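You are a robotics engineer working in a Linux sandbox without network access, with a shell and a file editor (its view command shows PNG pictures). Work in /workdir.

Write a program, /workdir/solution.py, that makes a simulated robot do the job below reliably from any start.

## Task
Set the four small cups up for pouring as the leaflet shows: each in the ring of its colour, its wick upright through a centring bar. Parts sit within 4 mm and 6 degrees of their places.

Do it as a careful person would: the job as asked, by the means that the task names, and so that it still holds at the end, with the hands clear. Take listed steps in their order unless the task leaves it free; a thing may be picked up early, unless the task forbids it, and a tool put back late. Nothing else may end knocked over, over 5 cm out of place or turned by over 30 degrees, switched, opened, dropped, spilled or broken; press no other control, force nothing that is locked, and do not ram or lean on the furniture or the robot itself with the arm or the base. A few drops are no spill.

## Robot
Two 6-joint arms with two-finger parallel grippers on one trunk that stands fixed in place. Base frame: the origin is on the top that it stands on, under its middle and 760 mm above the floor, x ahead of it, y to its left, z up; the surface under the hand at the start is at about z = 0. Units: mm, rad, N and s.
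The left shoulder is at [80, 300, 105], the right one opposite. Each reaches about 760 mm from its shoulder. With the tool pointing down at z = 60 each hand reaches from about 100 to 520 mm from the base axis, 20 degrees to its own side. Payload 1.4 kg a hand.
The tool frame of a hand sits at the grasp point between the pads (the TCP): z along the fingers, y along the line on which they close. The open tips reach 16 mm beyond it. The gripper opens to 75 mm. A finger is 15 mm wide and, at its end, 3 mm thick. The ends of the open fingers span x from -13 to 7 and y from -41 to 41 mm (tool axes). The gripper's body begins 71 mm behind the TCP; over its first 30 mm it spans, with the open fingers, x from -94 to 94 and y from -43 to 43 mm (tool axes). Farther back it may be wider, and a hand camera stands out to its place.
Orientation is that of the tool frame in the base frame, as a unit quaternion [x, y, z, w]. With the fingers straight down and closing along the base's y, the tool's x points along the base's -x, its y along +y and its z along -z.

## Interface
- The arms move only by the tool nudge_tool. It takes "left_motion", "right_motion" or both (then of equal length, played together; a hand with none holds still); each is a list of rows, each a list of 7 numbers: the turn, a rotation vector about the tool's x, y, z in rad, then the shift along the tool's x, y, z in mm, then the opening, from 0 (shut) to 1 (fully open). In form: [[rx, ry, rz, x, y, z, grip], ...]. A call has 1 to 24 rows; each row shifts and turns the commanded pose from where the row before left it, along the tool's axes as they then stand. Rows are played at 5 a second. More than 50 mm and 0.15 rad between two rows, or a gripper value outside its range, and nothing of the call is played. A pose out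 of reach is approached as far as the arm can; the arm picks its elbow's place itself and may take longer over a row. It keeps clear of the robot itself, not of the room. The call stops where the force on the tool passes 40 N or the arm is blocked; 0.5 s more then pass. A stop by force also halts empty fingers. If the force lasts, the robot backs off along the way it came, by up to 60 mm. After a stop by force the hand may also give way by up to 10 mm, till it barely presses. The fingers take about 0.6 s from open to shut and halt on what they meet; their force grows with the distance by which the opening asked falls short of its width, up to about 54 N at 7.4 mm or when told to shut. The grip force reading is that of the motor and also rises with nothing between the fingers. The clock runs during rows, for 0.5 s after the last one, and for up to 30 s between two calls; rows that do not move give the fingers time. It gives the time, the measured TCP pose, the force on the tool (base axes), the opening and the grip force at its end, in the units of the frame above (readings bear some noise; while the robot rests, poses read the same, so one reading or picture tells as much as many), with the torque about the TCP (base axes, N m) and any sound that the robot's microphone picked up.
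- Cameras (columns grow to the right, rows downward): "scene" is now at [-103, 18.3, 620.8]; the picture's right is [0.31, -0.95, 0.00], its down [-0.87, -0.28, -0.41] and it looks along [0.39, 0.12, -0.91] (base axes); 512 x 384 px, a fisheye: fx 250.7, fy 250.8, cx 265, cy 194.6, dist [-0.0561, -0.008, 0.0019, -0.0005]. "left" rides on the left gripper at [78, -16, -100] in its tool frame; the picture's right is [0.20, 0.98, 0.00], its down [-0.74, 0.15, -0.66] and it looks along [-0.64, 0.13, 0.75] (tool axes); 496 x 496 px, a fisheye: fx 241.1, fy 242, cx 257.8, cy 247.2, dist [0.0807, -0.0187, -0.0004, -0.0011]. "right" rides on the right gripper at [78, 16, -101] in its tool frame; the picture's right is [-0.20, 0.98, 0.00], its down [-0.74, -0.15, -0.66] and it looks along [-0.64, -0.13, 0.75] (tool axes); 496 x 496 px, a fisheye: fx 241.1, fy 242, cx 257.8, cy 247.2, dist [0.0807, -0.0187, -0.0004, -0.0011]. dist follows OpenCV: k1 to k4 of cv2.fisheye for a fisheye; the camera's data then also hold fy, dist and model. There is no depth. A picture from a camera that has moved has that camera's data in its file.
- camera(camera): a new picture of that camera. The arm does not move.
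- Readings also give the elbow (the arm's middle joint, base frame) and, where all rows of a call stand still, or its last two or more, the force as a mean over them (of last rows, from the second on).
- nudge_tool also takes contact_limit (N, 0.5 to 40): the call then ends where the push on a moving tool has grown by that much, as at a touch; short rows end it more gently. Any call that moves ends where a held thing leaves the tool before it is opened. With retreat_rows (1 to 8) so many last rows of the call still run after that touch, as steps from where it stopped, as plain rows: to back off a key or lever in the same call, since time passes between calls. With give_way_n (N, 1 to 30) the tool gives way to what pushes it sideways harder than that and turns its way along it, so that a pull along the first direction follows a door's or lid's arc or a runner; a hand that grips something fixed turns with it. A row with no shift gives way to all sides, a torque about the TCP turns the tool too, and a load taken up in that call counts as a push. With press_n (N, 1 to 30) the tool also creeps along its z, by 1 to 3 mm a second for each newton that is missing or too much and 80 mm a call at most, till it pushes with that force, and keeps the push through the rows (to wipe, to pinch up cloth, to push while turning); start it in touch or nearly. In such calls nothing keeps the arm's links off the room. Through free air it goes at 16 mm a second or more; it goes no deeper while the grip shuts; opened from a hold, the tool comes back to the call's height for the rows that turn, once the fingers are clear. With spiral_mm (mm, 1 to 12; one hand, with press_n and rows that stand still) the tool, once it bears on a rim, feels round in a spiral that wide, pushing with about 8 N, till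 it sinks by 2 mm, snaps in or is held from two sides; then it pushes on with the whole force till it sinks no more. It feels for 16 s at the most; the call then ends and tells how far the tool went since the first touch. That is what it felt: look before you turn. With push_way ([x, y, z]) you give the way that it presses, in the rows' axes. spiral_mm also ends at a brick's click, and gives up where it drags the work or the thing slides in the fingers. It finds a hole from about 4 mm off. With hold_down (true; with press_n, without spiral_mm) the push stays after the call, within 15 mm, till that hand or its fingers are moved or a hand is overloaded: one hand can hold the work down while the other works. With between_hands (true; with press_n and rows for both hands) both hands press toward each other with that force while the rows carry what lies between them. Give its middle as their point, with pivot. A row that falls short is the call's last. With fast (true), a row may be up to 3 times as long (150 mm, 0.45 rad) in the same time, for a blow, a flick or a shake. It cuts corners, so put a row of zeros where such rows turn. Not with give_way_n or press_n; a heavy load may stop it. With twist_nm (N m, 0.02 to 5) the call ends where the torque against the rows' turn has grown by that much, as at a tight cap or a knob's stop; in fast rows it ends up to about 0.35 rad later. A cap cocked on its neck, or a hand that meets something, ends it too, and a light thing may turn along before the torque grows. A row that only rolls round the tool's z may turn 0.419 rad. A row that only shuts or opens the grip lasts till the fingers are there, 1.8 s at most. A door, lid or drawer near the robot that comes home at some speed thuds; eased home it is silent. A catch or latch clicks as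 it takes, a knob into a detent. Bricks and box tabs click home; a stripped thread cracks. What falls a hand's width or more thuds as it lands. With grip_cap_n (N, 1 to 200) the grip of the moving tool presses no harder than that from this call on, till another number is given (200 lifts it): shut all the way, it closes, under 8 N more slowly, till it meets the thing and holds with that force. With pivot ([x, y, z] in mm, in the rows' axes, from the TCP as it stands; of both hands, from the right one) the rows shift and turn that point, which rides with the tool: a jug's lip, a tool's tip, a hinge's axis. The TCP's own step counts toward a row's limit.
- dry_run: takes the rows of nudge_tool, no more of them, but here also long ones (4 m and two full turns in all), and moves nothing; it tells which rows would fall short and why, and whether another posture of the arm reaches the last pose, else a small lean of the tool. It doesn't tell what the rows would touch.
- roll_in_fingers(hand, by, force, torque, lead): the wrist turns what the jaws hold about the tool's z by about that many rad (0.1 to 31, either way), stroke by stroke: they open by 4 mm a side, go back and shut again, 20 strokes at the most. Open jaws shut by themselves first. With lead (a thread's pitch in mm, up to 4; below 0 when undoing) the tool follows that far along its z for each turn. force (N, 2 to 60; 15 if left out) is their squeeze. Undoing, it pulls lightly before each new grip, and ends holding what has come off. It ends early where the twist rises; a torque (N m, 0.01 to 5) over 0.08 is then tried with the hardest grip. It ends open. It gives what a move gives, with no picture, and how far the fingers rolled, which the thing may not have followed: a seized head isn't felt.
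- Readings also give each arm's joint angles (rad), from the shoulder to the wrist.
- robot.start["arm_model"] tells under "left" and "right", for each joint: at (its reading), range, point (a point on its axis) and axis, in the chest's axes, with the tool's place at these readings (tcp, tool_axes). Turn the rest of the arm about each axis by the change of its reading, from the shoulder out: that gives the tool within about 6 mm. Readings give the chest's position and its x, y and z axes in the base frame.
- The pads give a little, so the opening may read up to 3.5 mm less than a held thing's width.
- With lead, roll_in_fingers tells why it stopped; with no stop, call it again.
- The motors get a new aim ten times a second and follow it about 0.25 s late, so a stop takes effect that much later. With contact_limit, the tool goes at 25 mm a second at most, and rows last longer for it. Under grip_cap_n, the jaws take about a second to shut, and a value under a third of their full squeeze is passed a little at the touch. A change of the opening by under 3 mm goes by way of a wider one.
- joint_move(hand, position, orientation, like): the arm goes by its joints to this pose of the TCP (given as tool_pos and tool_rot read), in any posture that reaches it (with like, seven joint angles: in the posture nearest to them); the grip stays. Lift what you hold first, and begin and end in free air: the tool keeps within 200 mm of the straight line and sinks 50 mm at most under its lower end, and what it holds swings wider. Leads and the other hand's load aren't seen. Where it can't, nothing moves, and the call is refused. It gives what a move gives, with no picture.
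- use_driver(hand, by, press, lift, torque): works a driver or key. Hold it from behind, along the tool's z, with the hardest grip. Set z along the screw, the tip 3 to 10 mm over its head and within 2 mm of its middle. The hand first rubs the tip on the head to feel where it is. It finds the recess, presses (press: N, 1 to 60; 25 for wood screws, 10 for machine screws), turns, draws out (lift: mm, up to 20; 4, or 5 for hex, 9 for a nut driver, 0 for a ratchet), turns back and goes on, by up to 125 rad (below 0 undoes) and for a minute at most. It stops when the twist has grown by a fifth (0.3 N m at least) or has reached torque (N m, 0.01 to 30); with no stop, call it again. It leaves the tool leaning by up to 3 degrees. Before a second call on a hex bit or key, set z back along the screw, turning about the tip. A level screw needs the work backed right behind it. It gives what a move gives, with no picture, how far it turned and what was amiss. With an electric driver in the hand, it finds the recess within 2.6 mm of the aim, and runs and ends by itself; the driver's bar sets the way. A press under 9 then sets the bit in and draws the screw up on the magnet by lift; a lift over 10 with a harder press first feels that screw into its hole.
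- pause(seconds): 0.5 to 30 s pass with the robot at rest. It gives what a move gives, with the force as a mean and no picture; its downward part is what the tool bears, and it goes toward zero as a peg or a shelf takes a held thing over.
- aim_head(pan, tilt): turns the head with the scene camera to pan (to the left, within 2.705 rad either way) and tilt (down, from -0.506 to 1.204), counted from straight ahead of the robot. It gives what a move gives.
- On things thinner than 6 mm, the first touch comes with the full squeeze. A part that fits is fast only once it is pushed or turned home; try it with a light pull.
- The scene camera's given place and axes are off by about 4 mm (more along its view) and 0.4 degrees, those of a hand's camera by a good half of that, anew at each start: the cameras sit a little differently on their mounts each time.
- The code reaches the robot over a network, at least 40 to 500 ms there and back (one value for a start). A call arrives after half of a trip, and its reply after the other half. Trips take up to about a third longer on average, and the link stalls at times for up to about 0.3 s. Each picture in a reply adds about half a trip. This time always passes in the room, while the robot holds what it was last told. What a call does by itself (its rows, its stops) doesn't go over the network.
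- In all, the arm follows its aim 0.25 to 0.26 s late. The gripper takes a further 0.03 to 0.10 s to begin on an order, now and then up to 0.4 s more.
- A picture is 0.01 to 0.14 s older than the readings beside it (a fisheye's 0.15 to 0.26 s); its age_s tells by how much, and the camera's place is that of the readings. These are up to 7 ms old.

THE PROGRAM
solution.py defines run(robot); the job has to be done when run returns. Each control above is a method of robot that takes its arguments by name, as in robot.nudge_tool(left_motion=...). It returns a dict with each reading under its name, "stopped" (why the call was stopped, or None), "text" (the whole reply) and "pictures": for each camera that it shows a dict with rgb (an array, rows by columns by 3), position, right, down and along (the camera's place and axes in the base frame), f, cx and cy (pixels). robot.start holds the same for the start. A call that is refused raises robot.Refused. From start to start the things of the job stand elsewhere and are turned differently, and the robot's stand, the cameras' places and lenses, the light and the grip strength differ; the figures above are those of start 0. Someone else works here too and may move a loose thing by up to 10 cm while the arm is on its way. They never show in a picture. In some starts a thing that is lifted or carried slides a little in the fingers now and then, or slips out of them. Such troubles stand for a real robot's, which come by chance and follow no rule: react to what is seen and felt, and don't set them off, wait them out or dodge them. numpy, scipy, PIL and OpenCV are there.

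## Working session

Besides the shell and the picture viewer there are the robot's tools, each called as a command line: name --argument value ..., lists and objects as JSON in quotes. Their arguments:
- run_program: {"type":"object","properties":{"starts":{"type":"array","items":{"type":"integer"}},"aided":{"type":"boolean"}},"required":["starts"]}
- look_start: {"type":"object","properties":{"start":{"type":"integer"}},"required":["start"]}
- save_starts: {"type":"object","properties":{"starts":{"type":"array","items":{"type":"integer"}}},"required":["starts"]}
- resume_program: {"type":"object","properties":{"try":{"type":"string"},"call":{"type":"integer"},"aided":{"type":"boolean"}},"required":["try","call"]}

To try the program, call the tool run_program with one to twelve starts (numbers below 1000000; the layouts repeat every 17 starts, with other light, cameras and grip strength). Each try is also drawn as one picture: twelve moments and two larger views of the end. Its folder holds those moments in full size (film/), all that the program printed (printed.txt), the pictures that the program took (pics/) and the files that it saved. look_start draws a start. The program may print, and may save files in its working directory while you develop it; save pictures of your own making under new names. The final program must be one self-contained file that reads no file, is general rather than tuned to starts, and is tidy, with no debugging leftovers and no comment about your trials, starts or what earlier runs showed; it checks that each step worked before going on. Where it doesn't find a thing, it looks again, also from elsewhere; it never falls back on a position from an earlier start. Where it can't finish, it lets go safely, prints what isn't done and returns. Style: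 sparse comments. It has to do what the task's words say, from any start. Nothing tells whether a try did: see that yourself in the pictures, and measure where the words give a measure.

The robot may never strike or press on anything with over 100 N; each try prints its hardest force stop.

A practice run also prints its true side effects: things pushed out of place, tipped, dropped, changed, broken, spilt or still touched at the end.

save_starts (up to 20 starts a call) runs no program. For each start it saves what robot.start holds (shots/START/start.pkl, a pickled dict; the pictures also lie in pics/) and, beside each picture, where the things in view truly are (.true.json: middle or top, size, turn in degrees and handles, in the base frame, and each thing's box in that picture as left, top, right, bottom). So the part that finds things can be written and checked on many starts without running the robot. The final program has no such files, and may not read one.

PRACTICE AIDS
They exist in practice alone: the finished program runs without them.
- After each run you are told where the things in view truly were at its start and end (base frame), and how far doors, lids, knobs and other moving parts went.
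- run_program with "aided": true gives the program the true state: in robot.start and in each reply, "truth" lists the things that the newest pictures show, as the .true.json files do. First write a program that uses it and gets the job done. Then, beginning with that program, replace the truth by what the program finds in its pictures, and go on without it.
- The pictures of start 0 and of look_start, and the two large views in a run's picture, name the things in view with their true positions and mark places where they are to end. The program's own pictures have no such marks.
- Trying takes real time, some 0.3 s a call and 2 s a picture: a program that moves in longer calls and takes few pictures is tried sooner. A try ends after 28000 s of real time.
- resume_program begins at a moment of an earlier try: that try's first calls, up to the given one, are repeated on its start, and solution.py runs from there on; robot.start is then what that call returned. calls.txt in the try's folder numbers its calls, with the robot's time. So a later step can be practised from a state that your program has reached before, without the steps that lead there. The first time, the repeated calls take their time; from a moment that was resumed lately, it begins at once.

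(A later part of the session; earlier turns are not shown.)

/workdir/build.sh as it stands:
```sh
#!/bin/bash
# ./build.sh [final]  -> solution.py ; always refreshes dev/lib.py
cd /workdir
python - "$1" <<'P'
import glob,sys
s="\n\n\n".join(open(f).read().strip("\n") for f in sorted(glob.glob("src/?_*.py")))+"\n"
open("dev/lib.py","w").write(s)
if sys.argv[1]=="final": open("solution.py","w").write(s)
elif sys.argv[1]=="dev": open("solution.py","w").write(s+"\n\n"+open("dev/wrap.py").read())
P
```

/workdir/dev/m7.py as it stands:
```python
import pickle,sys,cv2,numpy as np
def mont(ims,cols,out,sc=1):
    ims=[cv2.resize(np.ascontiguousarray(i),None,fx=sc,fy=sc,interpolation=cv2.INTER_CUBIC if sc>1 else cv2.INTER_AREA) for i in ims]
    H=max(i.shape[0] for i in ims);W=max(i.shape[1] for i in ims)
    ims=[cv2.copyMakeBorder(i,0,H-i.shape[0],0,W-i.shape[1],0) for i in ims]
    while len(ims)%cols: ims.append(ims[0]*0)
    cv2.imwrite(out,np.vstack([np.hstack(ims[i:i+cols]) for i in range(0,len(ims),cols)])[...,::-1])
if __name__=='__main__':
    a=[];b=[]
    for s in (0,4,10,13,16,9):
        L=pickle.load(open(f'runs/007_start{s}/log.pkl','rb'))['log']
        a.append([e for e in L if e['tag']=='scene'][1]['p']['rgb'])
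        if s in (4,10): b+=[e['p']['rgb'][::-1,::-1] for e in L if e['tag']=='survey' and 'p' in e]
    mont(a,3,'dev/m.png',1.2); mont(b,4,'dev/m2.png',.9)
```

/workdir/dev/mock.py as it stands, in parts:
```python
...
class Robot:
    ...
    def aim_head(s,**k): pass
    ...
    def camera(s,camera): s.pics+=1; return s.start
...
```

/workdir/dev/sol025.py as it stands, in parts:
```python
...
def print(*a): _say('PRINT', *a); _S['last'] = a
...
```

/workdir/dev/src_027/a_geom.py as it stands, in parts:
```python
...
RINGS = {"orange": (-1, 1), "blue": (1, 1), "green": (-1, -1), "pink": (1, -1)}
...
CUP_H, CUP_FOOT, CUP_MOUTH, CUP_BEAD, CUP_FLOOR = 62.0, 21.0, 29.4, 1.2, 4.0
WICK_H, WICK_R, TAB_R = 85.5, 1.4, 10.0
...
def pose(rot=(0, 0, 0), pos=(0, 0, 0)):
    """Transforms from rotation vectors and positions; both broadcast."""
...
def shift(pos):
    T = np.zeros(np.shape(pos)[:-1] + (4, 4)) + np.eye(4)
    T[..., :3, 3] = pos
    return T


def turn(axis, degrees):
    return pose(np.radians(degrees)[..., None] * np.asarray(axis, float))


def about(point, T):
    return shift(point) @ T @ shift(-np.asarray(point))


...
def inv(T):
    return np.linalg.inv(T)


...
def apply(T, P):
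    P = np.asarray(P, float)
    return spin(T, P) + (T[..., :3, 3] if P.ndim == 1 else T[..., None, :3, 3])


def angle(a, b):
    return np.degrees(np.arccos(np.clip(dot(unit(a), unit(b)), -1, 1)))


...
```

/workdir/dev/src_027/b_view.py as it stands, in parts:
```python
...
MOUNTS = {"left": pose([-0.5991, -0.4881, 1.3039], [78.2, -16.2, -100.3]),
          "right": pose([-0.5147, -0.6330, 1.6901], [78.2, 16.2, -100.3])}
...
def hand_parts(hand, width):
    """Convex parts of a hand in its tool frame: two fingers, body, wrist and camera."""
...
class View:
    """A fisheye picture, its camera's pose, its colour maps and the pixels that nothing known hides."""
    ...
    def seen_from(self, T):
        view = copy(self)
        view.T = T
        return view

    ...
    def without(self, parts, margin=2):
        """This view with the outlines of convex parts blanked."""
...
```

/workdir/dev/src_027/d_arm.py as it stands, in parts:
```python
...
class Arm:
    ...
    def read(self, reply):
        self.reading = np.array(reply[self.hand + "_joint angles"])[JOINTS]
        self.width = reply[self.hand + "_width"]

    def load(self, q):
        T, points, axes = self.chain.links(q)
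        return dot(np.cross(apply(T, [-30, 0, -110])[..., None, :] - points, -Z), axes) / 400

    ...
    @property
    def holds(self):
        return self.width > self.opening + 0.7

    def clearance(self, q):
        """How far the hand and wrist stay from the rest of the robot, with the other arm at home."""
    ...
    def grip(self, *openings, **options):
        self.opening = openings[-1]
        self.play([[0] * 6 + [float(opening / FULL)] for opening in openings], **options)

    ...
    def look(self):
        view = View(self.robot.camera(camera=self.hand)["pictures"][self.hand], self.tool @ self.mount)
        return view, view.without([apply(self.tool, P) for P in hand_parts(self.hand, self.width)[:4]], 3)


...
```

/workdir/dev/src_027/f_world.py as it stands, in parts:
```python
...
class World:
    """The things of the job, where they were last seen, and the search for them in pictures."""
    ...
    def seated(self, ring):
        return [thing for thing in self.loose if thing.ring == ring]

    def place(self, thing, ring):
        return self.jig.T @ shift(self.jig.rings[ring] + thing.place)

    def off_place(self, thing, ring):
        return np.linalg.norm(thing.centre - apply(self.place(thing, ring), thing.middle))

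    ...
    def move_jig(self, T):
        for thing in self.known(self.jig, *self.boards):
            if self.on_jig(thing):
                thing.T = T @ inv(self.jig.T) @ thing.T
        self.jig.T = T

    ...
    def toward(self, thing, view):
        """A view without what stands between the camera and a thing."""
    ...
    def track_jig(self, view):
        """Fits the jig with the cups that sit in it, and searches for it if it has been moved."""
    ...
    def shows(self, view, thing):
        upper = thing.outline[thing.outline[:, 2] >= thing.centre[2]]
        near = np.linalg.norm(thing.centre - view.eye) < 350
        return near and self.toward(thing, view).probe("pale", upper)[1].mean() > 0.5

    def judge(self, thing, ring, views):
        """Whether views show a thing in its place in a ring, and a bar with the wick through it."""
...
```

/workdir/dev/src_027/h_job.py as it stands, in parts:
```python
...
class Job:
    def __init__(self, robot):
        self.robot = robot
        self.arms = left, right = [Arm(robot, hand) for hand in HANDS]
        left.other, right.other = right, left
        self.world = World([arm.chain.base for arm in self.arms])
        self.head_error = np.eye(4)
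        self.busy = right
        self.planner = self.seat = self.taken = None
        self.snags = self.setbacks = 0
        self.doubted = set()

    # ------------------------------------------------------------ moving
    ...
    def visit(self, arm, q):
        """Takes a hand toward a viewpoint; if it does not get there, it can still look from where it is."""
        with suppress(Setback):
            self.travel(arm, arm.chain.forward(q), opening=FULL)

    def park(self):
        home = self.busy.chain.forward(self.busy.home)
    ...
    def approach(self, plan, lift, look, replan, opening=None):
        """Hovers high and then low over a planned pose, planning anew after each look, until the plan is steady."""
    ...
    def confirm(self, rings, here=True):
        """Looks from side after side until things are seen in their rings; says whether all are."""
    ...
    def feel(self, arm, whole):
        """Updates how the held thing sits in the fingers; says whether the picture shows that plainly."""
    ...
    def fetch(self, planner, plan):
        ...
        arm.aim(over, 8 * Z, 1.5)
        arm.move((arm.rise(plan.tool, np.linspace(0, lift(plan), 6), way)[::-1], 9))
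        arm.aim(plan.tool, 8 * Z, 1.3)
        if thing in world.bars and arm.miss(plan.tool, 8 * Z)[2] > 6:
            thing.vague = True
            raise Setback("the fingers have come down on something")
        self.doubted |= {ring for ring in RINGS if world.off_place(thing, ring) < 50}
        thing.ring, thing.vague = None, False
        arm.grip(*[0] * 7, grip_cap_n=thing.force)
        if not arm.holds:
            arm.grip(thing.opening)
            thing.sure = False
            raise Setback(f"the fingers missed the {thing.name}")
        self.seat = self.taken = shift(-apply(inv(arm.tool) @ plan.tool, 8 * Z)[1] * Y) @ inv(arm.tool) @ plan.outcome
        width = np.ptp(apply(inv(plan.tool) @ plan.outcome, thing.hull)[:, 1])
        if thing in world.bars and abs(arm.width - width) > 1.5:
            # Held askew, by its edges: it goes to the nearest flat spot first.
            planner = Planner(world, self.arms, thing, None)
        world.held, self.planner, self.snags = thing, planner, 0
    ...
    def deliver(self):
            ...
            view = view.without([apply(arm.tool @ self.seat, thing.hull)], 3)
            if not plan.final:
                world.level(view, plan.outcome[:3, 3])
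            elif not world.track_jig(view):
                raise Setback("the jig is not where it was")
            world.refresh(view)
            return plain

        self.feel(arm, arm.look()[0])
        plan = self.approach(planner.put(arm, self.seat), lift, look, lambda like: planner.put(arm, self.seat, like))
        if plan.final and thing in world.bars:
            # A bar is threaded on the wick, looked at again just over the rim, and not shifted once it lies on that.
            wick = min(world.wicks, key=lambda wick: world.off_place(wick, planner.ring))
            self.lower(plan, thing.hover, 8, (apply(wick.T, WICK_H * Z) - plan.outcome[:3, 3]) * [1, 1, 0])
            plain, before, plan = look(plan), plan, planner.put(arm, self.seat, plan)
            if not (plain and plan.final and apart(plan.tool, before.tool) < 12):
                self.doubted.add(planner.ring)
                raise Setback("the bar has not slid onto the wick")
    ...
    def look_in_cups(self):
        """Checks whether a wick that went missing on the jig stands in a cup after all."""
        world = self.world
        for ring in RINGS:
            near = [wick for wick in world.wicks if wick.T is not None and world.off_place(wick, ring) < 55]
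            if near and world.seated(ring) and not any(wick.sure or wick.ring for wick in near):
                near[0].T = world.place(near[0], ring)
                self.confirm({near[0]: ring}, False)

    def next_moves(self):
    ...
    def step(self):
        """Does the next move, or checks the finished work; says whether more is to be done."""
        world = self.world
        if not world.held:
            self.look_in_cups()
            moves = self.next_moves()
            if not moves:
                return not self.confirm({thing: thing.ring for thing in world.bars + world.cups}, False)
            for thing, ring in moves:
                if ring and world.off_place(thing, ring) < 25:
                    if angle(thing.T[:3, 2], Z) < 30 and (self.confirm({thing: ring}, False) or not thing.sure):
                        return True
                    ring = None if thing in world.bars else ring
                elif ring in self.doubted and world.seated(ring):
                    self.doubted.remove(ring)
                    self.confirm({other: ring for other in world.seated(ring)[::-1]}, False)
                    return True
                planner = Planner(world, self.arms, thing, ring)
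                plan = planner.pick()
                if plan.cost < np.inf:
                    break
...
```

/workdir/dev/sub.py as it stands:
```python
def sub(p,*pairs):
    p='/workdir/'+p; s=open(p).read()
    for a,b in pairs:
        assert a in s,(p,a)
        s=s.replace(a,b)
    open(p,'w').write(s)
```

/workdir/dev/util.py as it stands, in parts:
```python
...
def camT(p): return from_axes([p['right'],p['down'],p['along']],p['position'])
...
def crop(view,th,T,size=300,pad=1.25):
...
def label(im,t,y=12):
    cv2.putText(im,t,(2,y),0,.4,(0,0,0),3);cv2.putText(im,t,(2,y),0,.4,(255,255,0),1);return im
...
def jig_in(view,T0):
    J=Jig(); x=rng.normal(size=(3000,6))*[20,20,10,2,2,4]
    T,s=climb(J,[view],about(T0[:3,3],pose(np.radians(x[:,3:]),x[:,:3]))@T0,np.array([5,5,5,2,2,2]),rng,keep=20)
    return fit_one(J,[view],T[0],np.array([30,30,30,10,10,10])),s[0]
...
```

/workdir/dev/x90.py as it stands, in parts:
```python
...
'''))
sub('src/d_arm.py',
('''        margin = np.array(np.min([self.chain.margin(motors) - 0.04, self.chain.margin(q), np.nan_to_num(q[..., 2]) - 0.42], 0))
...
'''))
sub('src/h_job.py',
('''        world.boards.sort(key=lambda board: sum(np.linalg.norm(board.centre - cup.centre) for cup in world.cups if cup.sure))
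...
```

View /workdir/dev/m.png

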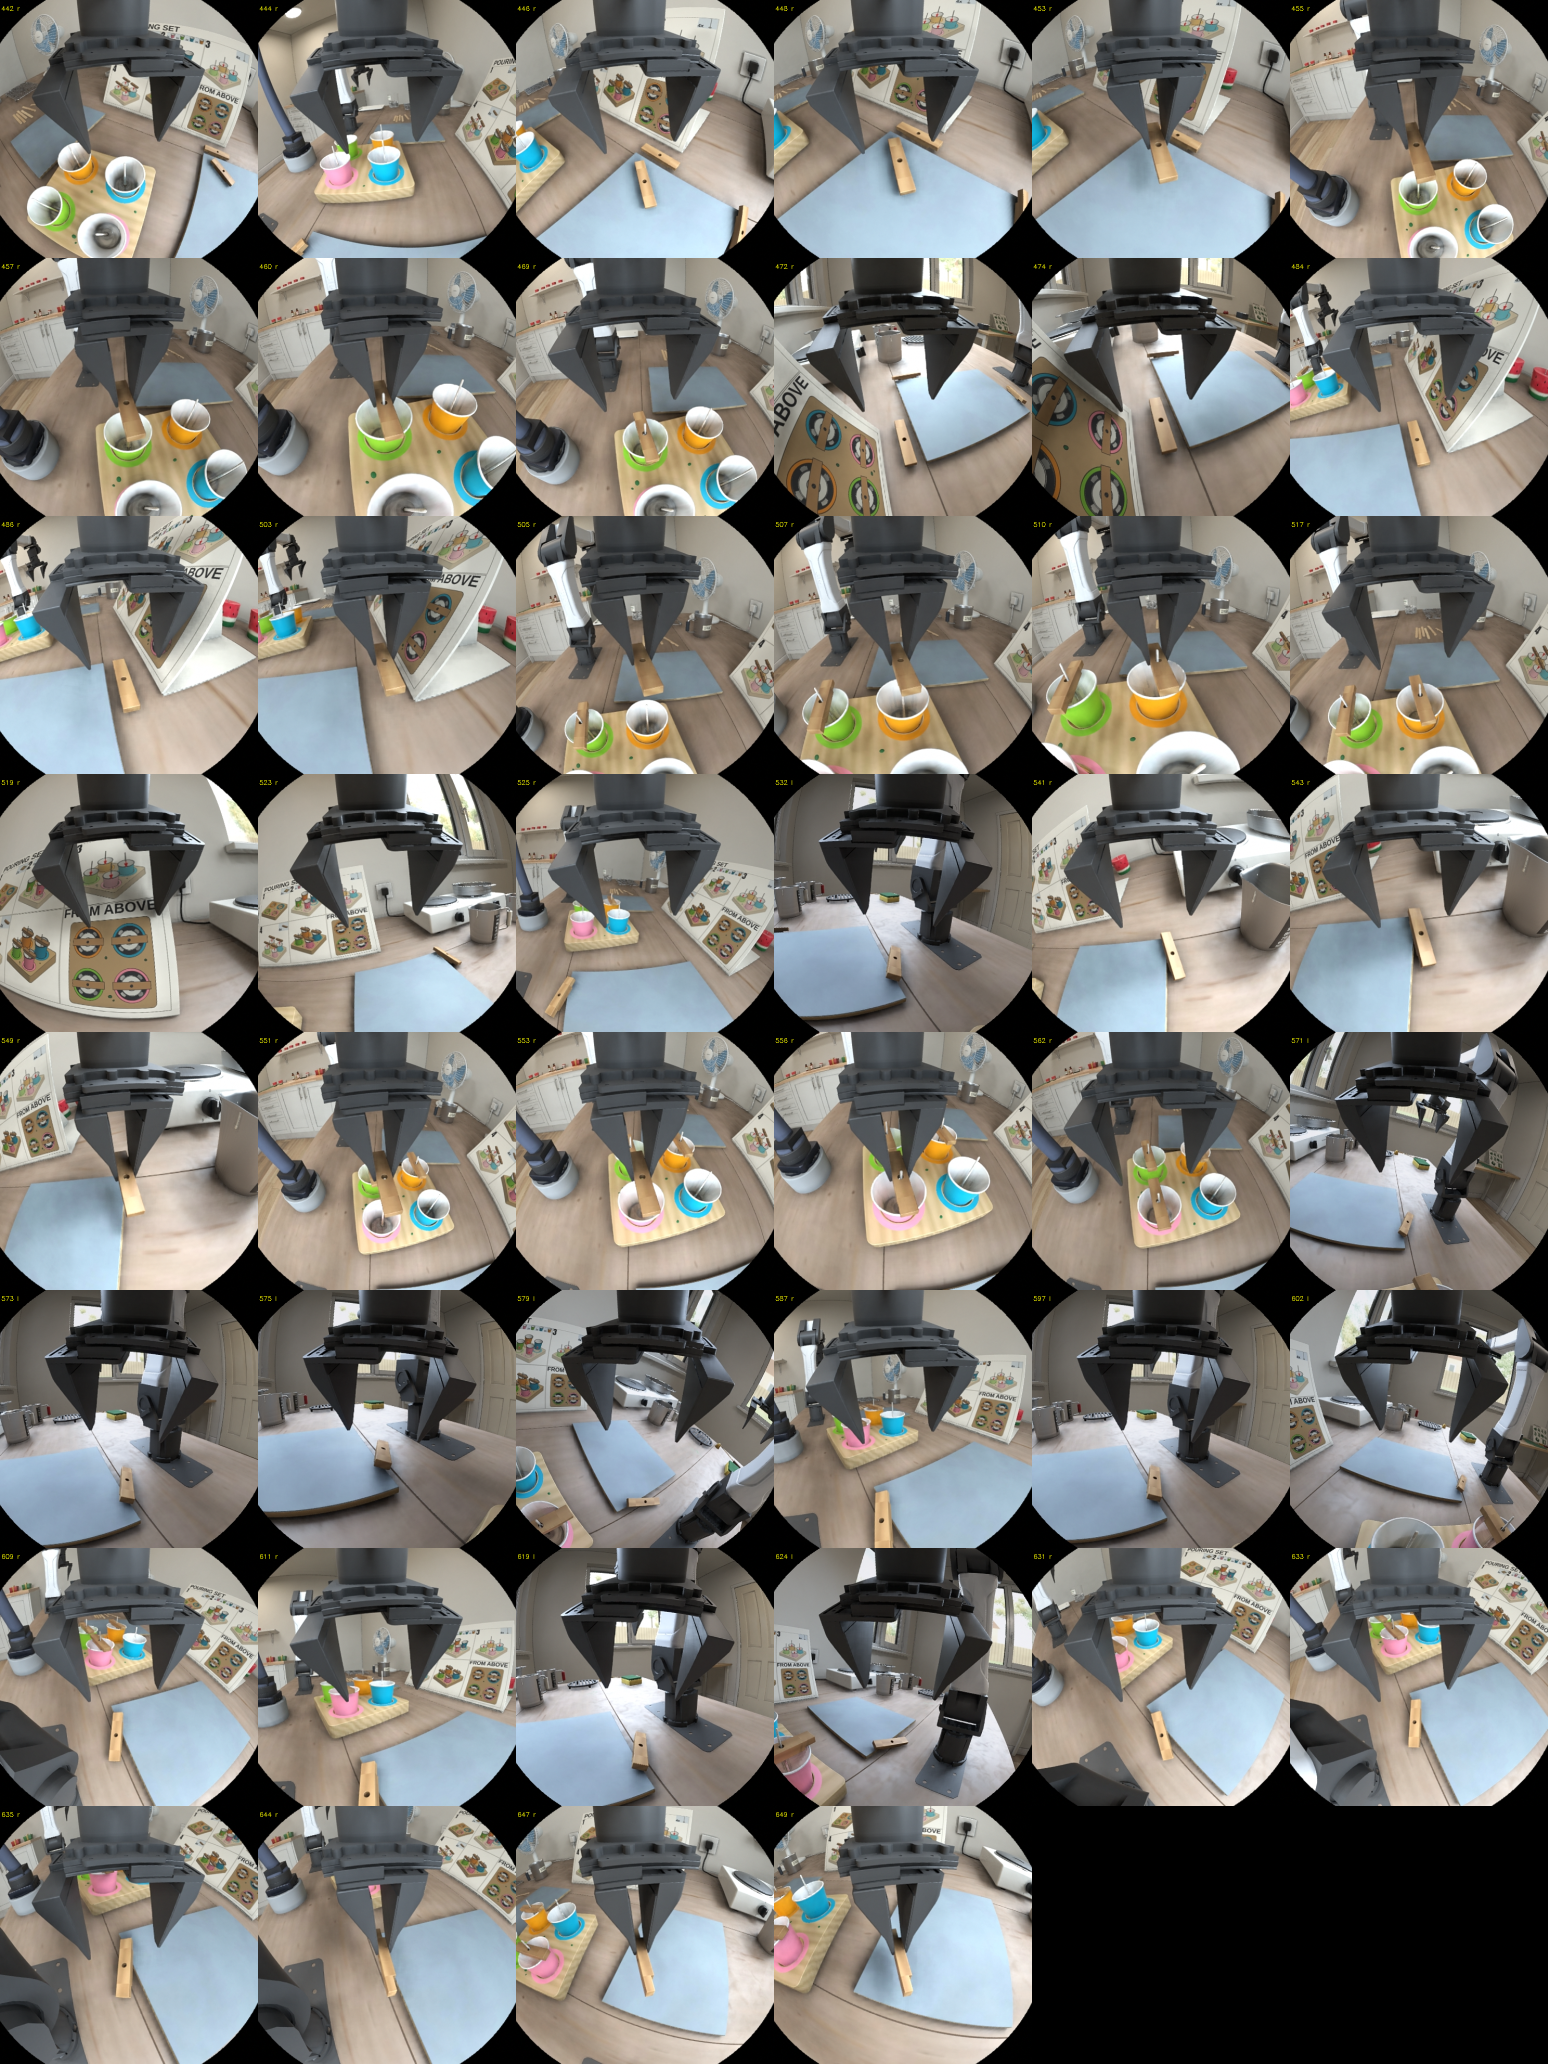

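```bash
cd /workdir/dev; cat > x93.py <<'EOF'
from sub import sub
sub('src/d_arm.py',
('''        self.width = reply[self.hand + "_width"]
''','''        self.width, self.squeeze = reply[self.hand + "_width"], reply[self.hand + "_gripper_force"]
'''),
('''    def holds(self):
        return self.width > self.opening + 0.7
''','''    def holds(self):
        """Empty fingers may stick a little short of shut, but then they don't squeeze."""
        return self.width > self.opening + (0.7 if self.squeeze > 3 else 3)
'''))
sub('src/h_job.py',
('''        self.doubted = set()
''','''        self.doubted, self.served = set(), set()
'''),
('''        """Checks whether a wick that went missing on the jig stands in a cup after all."""
        world = self.world
        for ring in RINGS:
            near = [wick for wick in world.wicks if wick.T is not None and world.off_place(wick, ring) < 55]
            if near and world.seated(ring) and not any(wick.sure or wick.ring for wick in near):
                near[0].T = world.place(near[0], ring)
                self.confirm({near[0]: ring}, False)
''','''        """Checks whether a missing wick stands in one of the cups to which a wick has been taken."""
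        world = self.world
        for ring in RINGS:
            wicks = sorted((wick for wick in world.wicks if wick.T is not None), key=lambda w: world.off_place(w, ring))
            lost = [wick for wick in wicks if not (wick.sure or wick.ring)]
            filled = any(world.off_place(wick, ring) < 55 for wick in wicks if wick not in lost)
            if lost and ring in self.served and world.seated(ring) and not filled:
                wick, last = lost[0], lost[0].T
                wick.T = world.place(wick, ring)
                if not (self.confirm({wick: ring}, False) or wick.sure):
                    wick.T = last
'''),
('''        self.feel(arm, arm.look()[0])
        plan = self.approach(''','''        if thing in world.wicks:
            self.served.add(planner.ring)
        self.feel(arm, arm.look()[0])
        plan = self.approach('''))
EOF
python x93.py; cd ..; ./build.sh; cat runs/027_start356/pics/47[24]_right.json; echo; cat runs/027_start356/pics/48[46]_right.json; echo; cat runs/027_start356/pics/008_scene.json; echo; grep -n "" runs/027_start356/calls.txt | sed -n 425,455p | cut -d: -f2 | tr '\n' ';'; cat dev/util.py
```

```text
{"position": [480.2, -129.6, 166.9], "right": [0.9802, -0.1926, 0.0463], "down": [-0.1435, -0.5288, 0.8365], "along": [-0.1367, -0.8266, -0.546], "f": 241.1, "cx": 257.8, "cy": 247.2, "fy": 242.0, "dist": [0.0807, -0.0187, -0.0004, -0.0011], "model": "fisheye", "age_s": 0.241}{"position": [478.3, -141.3, 128.0], "right": [0.979, -0.2013, 0.0342], "down": [-0.1507, -0.5996, 0.7859], "along": [-0.1377, -0.7746, -0.6173], "f": 241.1, "cx": 257.8, "cy": 247.2, "fy": 242.0, "dist": [0.0807, -0.0187, -0.0004, -0.0011], "model": "fisheye", "age_s": 0.245}
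{"position": [446.3, -334.0, 159.5], "right": [-0.9789, 0.1972, 0.0531], "down": [0.1447, 0.4858, 0.8621], "along": [0.1441, 0.8516, -0.504], "f": 241.1, "cx": 257.8, "cy": 247.2, "fy": 242.0, "dist": [0.0807, -0.0187, -0.0004, -0.0011], "model": "fisheye", "age_s": 0.23}{"position": [449.4, -326.6, 110.4], "right": [-0.9791, 0.1926, 0.0644], "down": [0.1512, 0.4796, 0.8644], "along": [0.1356, 0.8561, -0.4987], "f": 241.1, "cx": 257.8, "cy": 247.2, "fy": 242.0, "dist": [0.0807, -0.0187, -0.0004, -0.0011], "model": "fisheye", "age_s": 0.215}
{"position": [-89.7, 0.0, 630.7], "right": [0.0008, -1.0, 0.0], "down": [-0.8414, -0.0007, -0.5405], "along": [0.5405, 0.0004, -0.8414], "f": 250.7, "cx": 265.0, "cy": 194.6, "fy": 250.8, "dist": [-0.0561, -0.008, 0.0019, -0.0005], "model": "fisheye", "age_s": 0.225}
425 1038.3 s camera;426 1041.6 s nudge_tool;427 1041.8 s camera;428 1044.4 s nudge_tool;429 1045.7 s nudge_tool;430 1047.5 s nudge_tool;431 1049.5 s nudge_tool;432 1051.5 s nudge_tool;433 1052.3 s joint_move;434 1054.4 s nudge_tool;435 1060.7 s nudge_tool;436 1065.5 s nudge_tool;437 1065.7 s camera;438 1069.0 s nudge_tool;439 1069.2 s camera;440 1071.6 s nudge_tool;441 1072.8 s nudge_tool;442 1074.1 s nudge_tool;443 1075.4 s nudge_tool;444 1076.6 s nudge_tool;445 1077.9 s nudge_tool;446 1079.8 s nudge_tool;447 1081.0 s nudge_tool;448 1082.4 s nudge_tool;449 1083.6 s nudge_tool;450 1084.9 s nudge_tool;451 1086.2 s nudge_tool;452 1087.5 s nudge_tool;453 1091.0 s nudge_tool;454 1092.7 s nudge_tool;455 1092.8 s camera;from lib import *
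import lib,pickle,glob,time,sys
from m7 import mont
np.set_printoptions(precision=2,suppress=True,linewidth=200)
def camT(p): return from_axes([p['right'],p['down'],p['along']],p['position'])
def toolT(r,h): return pose(Rotation.from_quat(r[h+'_tool_rot']).as_rotvec(),r[h+'_tool_pos'])
def handview(p,r,h,T=None,width=None):
    v=View(p,camT(p)); t=toolT(r,h)
    v=v.without([apply(t,P) for P in hand_parts(h,r[h+'_width'] if width is None else width)[:4]],4)
    if T is not None: v.T=T
    return v
def draw(view,things,sc=2,im=None,found=False):
    if im is None: im=cv2.resize(np.uint8(np.clip(view.rgb*(0.6+0.4*view.open[...,None]),0,255)),None,fx=sc,fy=sc,interpolation=cv2.INTER_CUBIC)
    for th,T in things:
        for P,al,out,cue,w in th.edges(apply(inv(T),view.eye)):
            if not len(P): continue
            for u in view.project(apply(T,P)):
                cv2.circle(im,tuple(np.int32(np.round(((u+.5)*sc-.5)*8))),5,(255,0,0),-1,cv2.LINE_AA,3)
    return im
def crop(view,th,T,size=300,pad=1.25):
    uv=view.project(apply(T,th.hull)); c=(uv.min(0)+uv.max(0))/2; r=np.ptp(uv,axis=0).max()/2*pad+4
    s=size/2/r; M=np.array([[s,0,size/2-s*c[0]],[0,s,size/2-s*c[1]]])
    im=cv2.warpAffine(np.uint8(np.clip(view.rgb*(0.7+0.3*view.open[...,None]),0,255)),M,(size,size),flags=cv2.INTER_CUBIC)
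    for P,al,out,cue,w in th.edges(apply(inv(T),view.eye)):
        if not len(P): continue
        for u in view.project(apply(T,P)):
            cv2.circle(im,tuple(np.int32(np.round(((u-c)*s+size/2)*8))),6,(255,0,0),-1,cv2.LINE_AA,3)
    return np.ascontiguousarray(im[::-1,::-1] if view.rgb.shape[0]==496 else im)
def label(im,t,y=12):
    cv2.putText(im,t,(2,y),0,.4,(0,0,0),3);cv2.putText(im,t,(2,y),0,.4,(255,255,0),1);return im
rng=np.random.default_rng(0)
def jig_in(view,T0):
    J=Jig(); x=rng.normal(size=(3000,6))*[20,20,10,2,2,4]
    T,s=climb(J,[view],about(T0[:3,3],pose(np.radians(x[:,3:]),x[:,:3]))@T0,np.array([5,5,5,2,2,2]),rng,keep=20)
    return fit_one(J,[view],T[0],np.array([30,30,30,10,10,10])),s[0]
def true_jig(truth):
    t=[t for t in truth if t['name']=='pouring jig'][0]
    return shift([*t['centre'][:2],28])@turn(Z,t['yaw'])
def arms_outline(start,qs):
    out=[]
    class R: pass
    r=R(); r.start=start
    for h in HANDS:
        a=Arm(r,h); a.reading=a.command=qs[h]; out+=a.outline()
    return out
NAMES={'small casting cup':Cup,'short waxed wick':Wick,'wick centring bar':Bar}
def nearest(truth,th,T):
    c=apply(T,th.middle); L=[t for t in truth if NAMES.get(t['name']) is type(th)]
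    if not L: return 999,None
    d=[np.linalg.norm(np.array(t['centre'])-c) for t in L]; i=int(np.argmin(d)); return d[i],L[i]
```

```bash
cd /workdir/dev; cat > x94.py <<'EOF'
from util import *
import json
def pic(run,n):
    f=glob.glob(f'/workdir/runs/{run}/pics/{n:03d}_*.png')[0]; p=json.load(open(f[:-3]+'json')); p['rgb']=cv2.imread(f)[...,::-1].copy(); return p,f.split('_')[-1][:-4]
def hview(run,n,J,width=75):
    p,h=pic(run,n); v=View(p,camT(p)); tool=v.T@inv(MOUNTS[h])
    v=v.without([apply(tool,P) for P in hand_parts(h,width)[:4]],4)
    fit,s=jig_in(v,J); return v.seen_from(J@inv(fit.T)@v.T),fit.support,J@inv(fit.T)@tool
if __name__=='__main__':
    run='027_start348'; J=shift([249,105,28])@turn(Z,-75)
    W=World([[80,300,0],[80,-300,0]]); W.jig.T=J
    for c in W.cups: c.ring=c.colour; c.T=W.place(c,c.ring); c.sure=True
    for w,r in zip(W.wicks,RINGS): w.T=W.place(w,r); w.ring=r; w.sure=True
    w=W.wicks[1]; w.ring=None; views=[]; ims=[]
    print(w.centre)
    for n in (286,288,291,293,299,301,313,315):
        v,s,tool=hview(run,n,J); W.track_jig(v); v=v.seen_from(J@inv(W.jig.T)@v.T); W.move_jig(J)
        if n in (293,313): views=[]
        views=views[-3:]+[v]
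        r=W.judge(w,'blue',views)
        print(n,round(s,2),W.shows(v,w),r,w.sure,w.centre,'tip',apply(w.T,WICK_H*Z),'tilt',angle(w.T[:3,2],Z).round(1),'tool',apply(tool,[2,0,8]))
        ims.append(label(crop(W.toward(w,v),w,w.T,380,1.5),str(n)))
    mont(ims,4,'m.png',1)
EOF
rm -f m.png; timeout 300 python x94.py
```

```text
[306.56  71.77  56.75]
286 0.44 True False True [306.56  71.77  56.75] tip [306.56  71.77  99.5 ] tilt 0.0 tool [309.9   70.21 147.14]
288 0.46 True True True [306.65  68.92  56.67] tip [307.15  68.55  99.42] tilt 0.8 tool [204.69 108.71 148.21]
291 0.42 True True True [306.92  69.05  56.68] tip [307.08  68.61  99.42] tilt 0.6 tool [254.47 -29.68 140.33]
293 0.41 True False True [306.92  69.05  56.68] tip [307.08  68.61  99.42] tilt 0.6 tool [188.34  74.38 143.28]
299 0.37 True True True [306.4   68.86  56.66] tip [306.13  68.89  99.41] tilt 0.4 tool [295.53  50.36 152.94]
301 0.4 True True True [306.51  68.79  56.66] tip [306.23  68.77  99.41] tilt 0.4 tool [291.21  49.22 103.  ]
313 0.46 True False True [306.51  68.79  56.66] tip [306.23  68.77  99.41] tilt 0.4 tool [290.41  55.65 153.32]
315 0.45 True False True [305.82  68.09  56.74] tip [305.8   67.7   99.49] tilt 0.5 tool [292.94  50.4  110.16]
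```

View /workdir/dev/m.png

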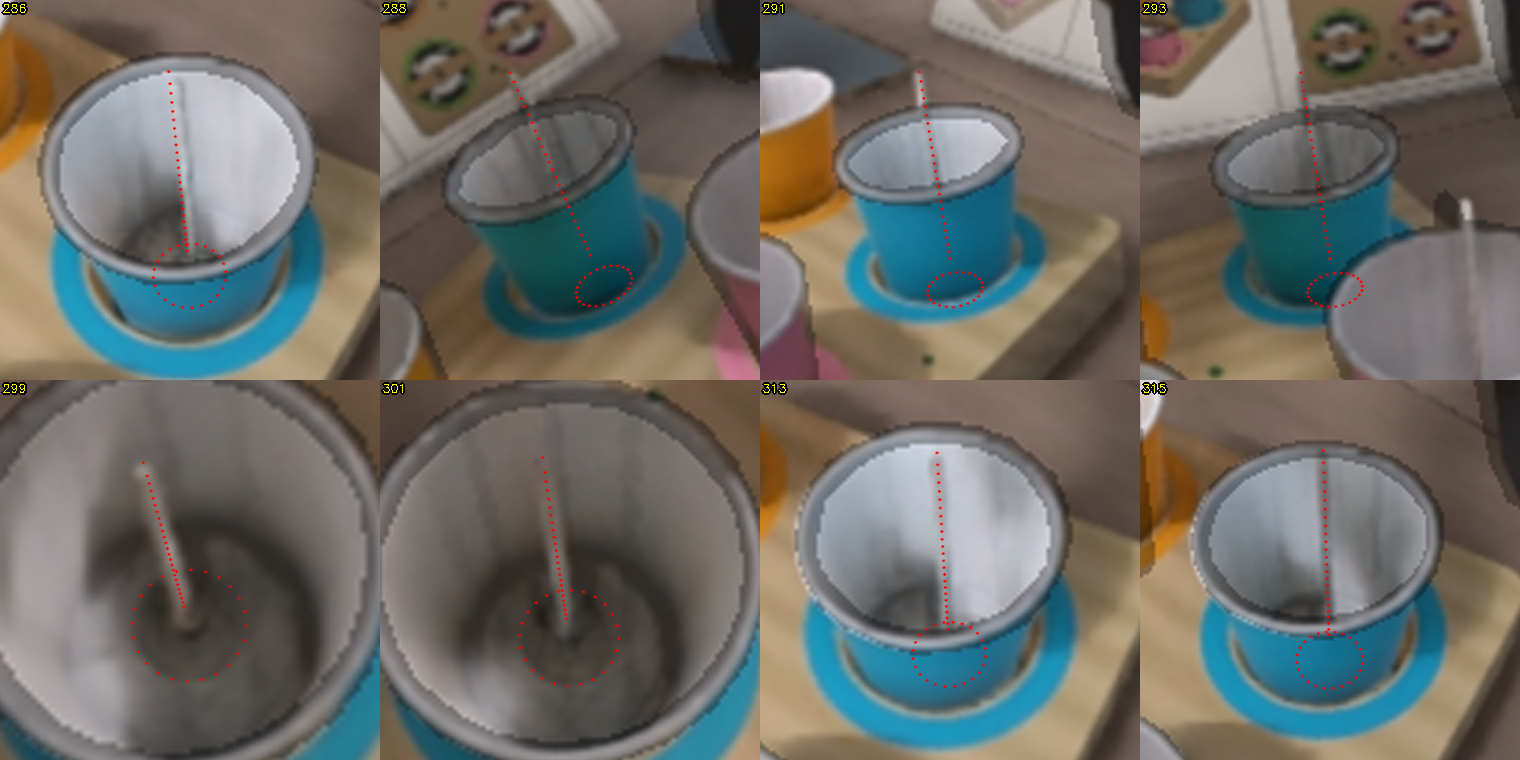

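```bash
cd /workdir/dev; cat > x95.py <<'EOF'
from x94 import *
run='027_start348'; J=shift([249,105,28])@turn(Z,-75)
def fresh(seed):
    W=World([[80,300,0],[80,-300,0]]); W.jig.T=J; W.rng=np.random.default_rng(seed)
    for c in W.cups: c.ring=c.colour; c.T=W.place(c,c.ring); c.sure=True
    for w,r in zip(W.wicks,RINGS): w.T=W.place(w,r); w.ring=r; w.sure=True
    return W
V={}
for n in (286,288,291,293,299,301,313,315):
    W=fresh(0); v,s,tool=hview(run,n,J)
    for k in range(3):
        W.track_jig(v); v=v.seen_from(J@inv(W.jig.T)@v.T); W.move_jig(J)
    V[n]=v
for seed in range(14):
    W=fresh(seed); w=W.wicks[1]; w.ring=None; views=[]; out=[]
    for n in (286,288,291,293):
        v=V[n].seen_from(about([306,72,40],pose(W.rng.normal(size=3)*.004,W.rng.normal(size=3)*.4))@V[n].T)
        views=views[-3:]+[v]; r=W.judge(w,'blue',views); w.ring=None
        out.append(f'{n} {int(r)}{int(w.sure)} {np.round(w.centre-[306.5,71.8,56.7],1)} t{angle(w.T[:3,2],Z):.0f}')
    print(seed,' | '.join(out[1:]))
EOF
timeout 500 python x95.py
```

```text
0 288 01 [ 0.1 -3.3  0. ] t1 | 291 11 [ 0.5 -3.1  0. ] t1 | 293 01 [ 0.4 -3.8 -0. ] t1
1 288 11 [-0.2 -2.5  0.1] t1 | 291 11 [ 0.4 -2.7  0. ] t0 | 293 01 [ 0.6 -3.2  0.1] t1
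2 288 11 [-0.8 -2.   0. ] t1 | 291 11 [ 0.1 -2.3 -0.1] t1 | 293 01 [ 1.3 -3.7 -0.2] t1
3 288 11 [ 0.7 -2.   0.1] t1 | 291 11 [ 0.6 -2.1 -0. ] t1 | 293 11 [ 0.5 -3.   0. ] t1
4 288 00 [ 0.1 -0.   0. ] t0 | 291 11 [ 0.2 -2.6  0.1] t1 | 293 01 [-0.1 -3.5  0.2] t0
5 288 11 [ 0.1 -2.4 -0. ] t1 | 291 11 [ 0.2 -2.4 -0.1] t0 | 293 11 [ 0.1 -3.2 -0.1] t1
6 288 11 [ 0.3 -2.4  0. ] t1 | 291 11 [ 1.1 -2.7  0. ] t0 | 293 01 [ 1.1 -3.6 -0. ] t1
7 288 11 [-0.  -2.9 -0. ] t1 | 291 01 [ 0.8 -3.6 -0.1] t1 | 293 01 [ 1.1 -3.8 -0.2] t1
8 288 11 [ 0.5 -2.8 -0.1] t1 | 291 11 [ 0.4 -3.  -0.2] t1 | 293 01 [ 0.6 -3.4 -0.1] t1
9 288 00 [ 0.1 -0.   0. ] t0 | 291 01 [ 0.9 -3.2  0.1] t1 | 293 01 [ 1.4 -3.7 -0. ] t1
10 288 11 [ 0.  -3.1 -0. ] t1 | 291 11 [ 0.4 -3.   0. ] t0 | 293 01 [ 0.5 -3.8  0. ] t1
11 288 11 [ 0.3 -2.7 -0.1] t1 | 291 01 [ 0.8 -3.2 -0.2] t0 | 293 01 [ 1.1 -3.7 -0.1] t1
12 288 11 [ 0.7 -2.6  0. ] t1 | 291 11 [ 0.9 -2.7 -0. ] t0 | 293 01 [ 0.8 -3.5 -0.1] t1
13 288 11 [-0.1 -2.7  0. ] t1 | 291 11 [ 0.4 -2.5 -0. ] t1 | 293 01 [ 0.1 -3.8 -0.1] t1
```

```bash
cd /workdir/dev; cat > x96.py <<'EOF'
from sub import sub
sub('src/h_job.py',
('''        arm.grip(*[0] * 7, grip_cap_n=thing.force)
        if not arm.holds:
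''','''        with suppress(Setback):
            arm.grip(*[0] * 7, grip_cap_n=thing.force)
        if arm.adrift or not arm.holds:
'''),
('''                if ring and world.off_place(thing, ring) < 25:
                    if angle(thing.T[:3, 2], Z) < 30 and (self.confirm({thing: ring}, False) or not thing.sure):
                        return True
''','''                if ring and world.off_place(thing, ring) < CUP_MOUTH:
                    promising = thing in world.wicks or angle(thing.T[:3, 2], Z) < 30
                    if promising and (self.confirm({thing: ring}, False) or not thing.sure):
                        return True
'''))
EOF
python x96.py; cd ..; ./build.sh; cat > solution.py <<'EOF'
def run(robot):
    s = robot.start
    print({k: v for k, v in s.items() if k.startswith("right_")})
    print(s["text"])
    robot.camera(camera="right")
    robot.aim_head(pan=-0.4, tilt=0.8)
    robot.camera(camera="scene")
    robot.camera(camera="left")
EOF
```

```text
(no output)
```

resume_program --try "027_start356" --call 431 --aided true

```text
start 356: the program ran to its end; ended at 1052 s after 4 calls; force stops 0; side effects: wicking right is still touched; picture: runs/029_start356/film.png
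truly, at the start (base frame, mm): pouring jig middle [226.0, -18.0, 14.0], turned -79.0 degrees; small casting cup middle [140.0, 161.0, 25.0], turned -93.0 degrees; short waxed wick middle [220.0, -348.0, 52.0], turned -90.0 degrees; wick centring bar middle [170.0, -249.0, 11.0], turned -114.0 degrees; small casting cup middle [139.0, 296.0, 25.0], turned -94.0 degrees; short waxed wick middle [280.0, -348.0, 52.0], turned -90.0 degrees; wick centring bar middle [408.0, -399.0, 11.0], turned -166.0 degrees; small casting cup middle [436.0, 177.0, 40.0], turned -95.0 degrees; short waxed wick middle [340.0, -348.0, 52.0], turned -90.0 degrees; wick centring bar middle [399.0, -243.0, 15.0], turned 52.0 degrees; small casting cup middle [333.0, 294.0, 40.0], turned -24.0 degrees; short waxed wick middle [400.0, -348.0, 52.0], turned -90.0 degrees; wick centring bar middle [460.0, -230.0, 6.0], turned -92.0 degrees; wick bar board middle [310.0, -290.0, 5.0], turned -90.0 degrees; casting cup board middle [323.0, 213.0, 5.0], turned -91.0 degrees; craft stick middle [382.0, 415.0, 1.0], turned -66.0 degrees
truly, at the end (base frame, mm): pouring jig middle [226.0, -18.0, 14.0], turned -79.0 degrees; small casting cup middle [263.0, 37.0, 41.0], turned -5.0 degrees; wick centring bar middle [170.0, -249.0, 11.0], turned -114.0 degrees; small casting cup middle [281.0, -55.0, 41.0], turned 94.0 degrees; wick centring bar middle [408.0, -399.0, 11.0], turned -166.0 degrees; small casting cup middle [172.0, 20.0, 41.0], turned -138.0 degrees; wick centring bar middle [171.0, 19.0, 75.0], turned 103.0 degrees; small casting cup middle [188.0, -74.0, 41.0], turned -88.0 degrees; wick centring bar middle [460.0, -230.0, 6.0], turned -92.0 degrees; wick bar board middle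 [310.0, -290.0, 5.0], turned -90.0 degrees; wicking leaflet middle [594.0, -51.0, 133.0], turned -92.0 degrees; kitchen scale tare button middle [-36.0, 725.0, 19.0], slid to -0.0 (shut 0.0, open 2.0); craft stick middle [270.0, 435.0, 1.0], turned -92.0 degrees; kitchen scale middle [50.0, 780.0, 9.0], turned -90.0 degrees; craft stick middle [282.0, 424.0, 1.0], turned -91.0 degrees; craft stick middle [297.0, 441.0, 1.0], turned -90.0 degrees
truly, parts that move: kitchen scale tare button slides from 0 (shut) to 2 (open) mm: -0 at the start, -0 to -0 on the way, -0 at the end; left hot plate heat dial turns from 210 (shut) to 0 (open) degrees: 210 at the start, 210 to 210 on the way, 210 at the end
{'right_tool_pos': [459.0, -239.7, 23.8], 'right_tool_rot': [0.704, 0.704, -0.072, 0.062], 'right_ft_force': [3.4, 0.4, 13.5], 'right_torque': [-0.04, 0.31, -0.01], 'right_width': 32.7, 'right_gripper_force': 0.5, 'right_joint angles': [0.12, 0.567, 0.0, 1.477, 1.136, 1.758, 1.696], 'right_elbow': [219.9, -283.5, 330.8]}
time_s: 1049.5
left_tool_pos: [83.0, 551.7, 217.9]
left_tool_rot: [0.704, -0.683, -0.134, -0.143]
left_ft_force: [-0.2, 0.7, 0.3]
left_torque: [-0.04, -0.01, -0.01]
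left_width: 74.9
left_gripper_force: 0.1
left_joint angles: [-1.482, -0.206, 0.0, 1.639, 1.314, 1.599, 0.115]
left_elbow: [58.5, 264.6, 363.2]
right_tool_pos: [459.0, -239.7, 23.8]
right_tool_rot: [0.704, 0.704, -0.072, 0.062]
right_ft_force: [3.4, 0.4, 13.5]
right_torque: [-0.04, 0.31, -0.01]
right_width: 32.7
right_gripper_force: 0.5
right_joint angles: [0.12, 0.567, 0.0, 1.477, 1.136, 1.758, 1.696]
right_elbow: [219.9, -283.5, 330.8]
right joints allow a turn about the tool's z of: [0.349, -3.84]
chest position: [0.1, -0.1, 105.1]
chest axes: [[1.0, 0.0, 0.0002], [0.0, 1.0, -0.0001], [-0.0002, 0.0001, 1.0]]
head pan, tilt: [0.0, 1.0]
```

```bash
cd /workdir; ./build.sh final; ls runs/029*/pics
```

```text
481_right.json
481_right.png
483_scene.json
483_scene.png
484_left.json
484_left.png
```

```bash
cd /workdir/dev; rm -f m.png; python - <<'EOF'
from util import *
ims=[]
for f in ('029_start356/pics/481_right.png','029_start356/pics/483_scene.png','027_start356/pics/008_scene.png'):
    im=cv2.imread('../runs/'+f)[...,::-1]
    if 'right' in f: im=cv2.resize(im[::-1,::-1],(768,768))
    elif '483' in f: im=cv2.resize(im[0:256,128:384],(768,768),interpolation=cv2.INTER_CUBIC)
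    else: im=cv2.resize(im[0:256,170:426],(768,768),interpolation=cv2.INTER_CUBIC)
    ims.append(np.ascontiguousarray(im))
mont(ims,3,'m.png',.8)
EOF
```

```text
(no output)
```

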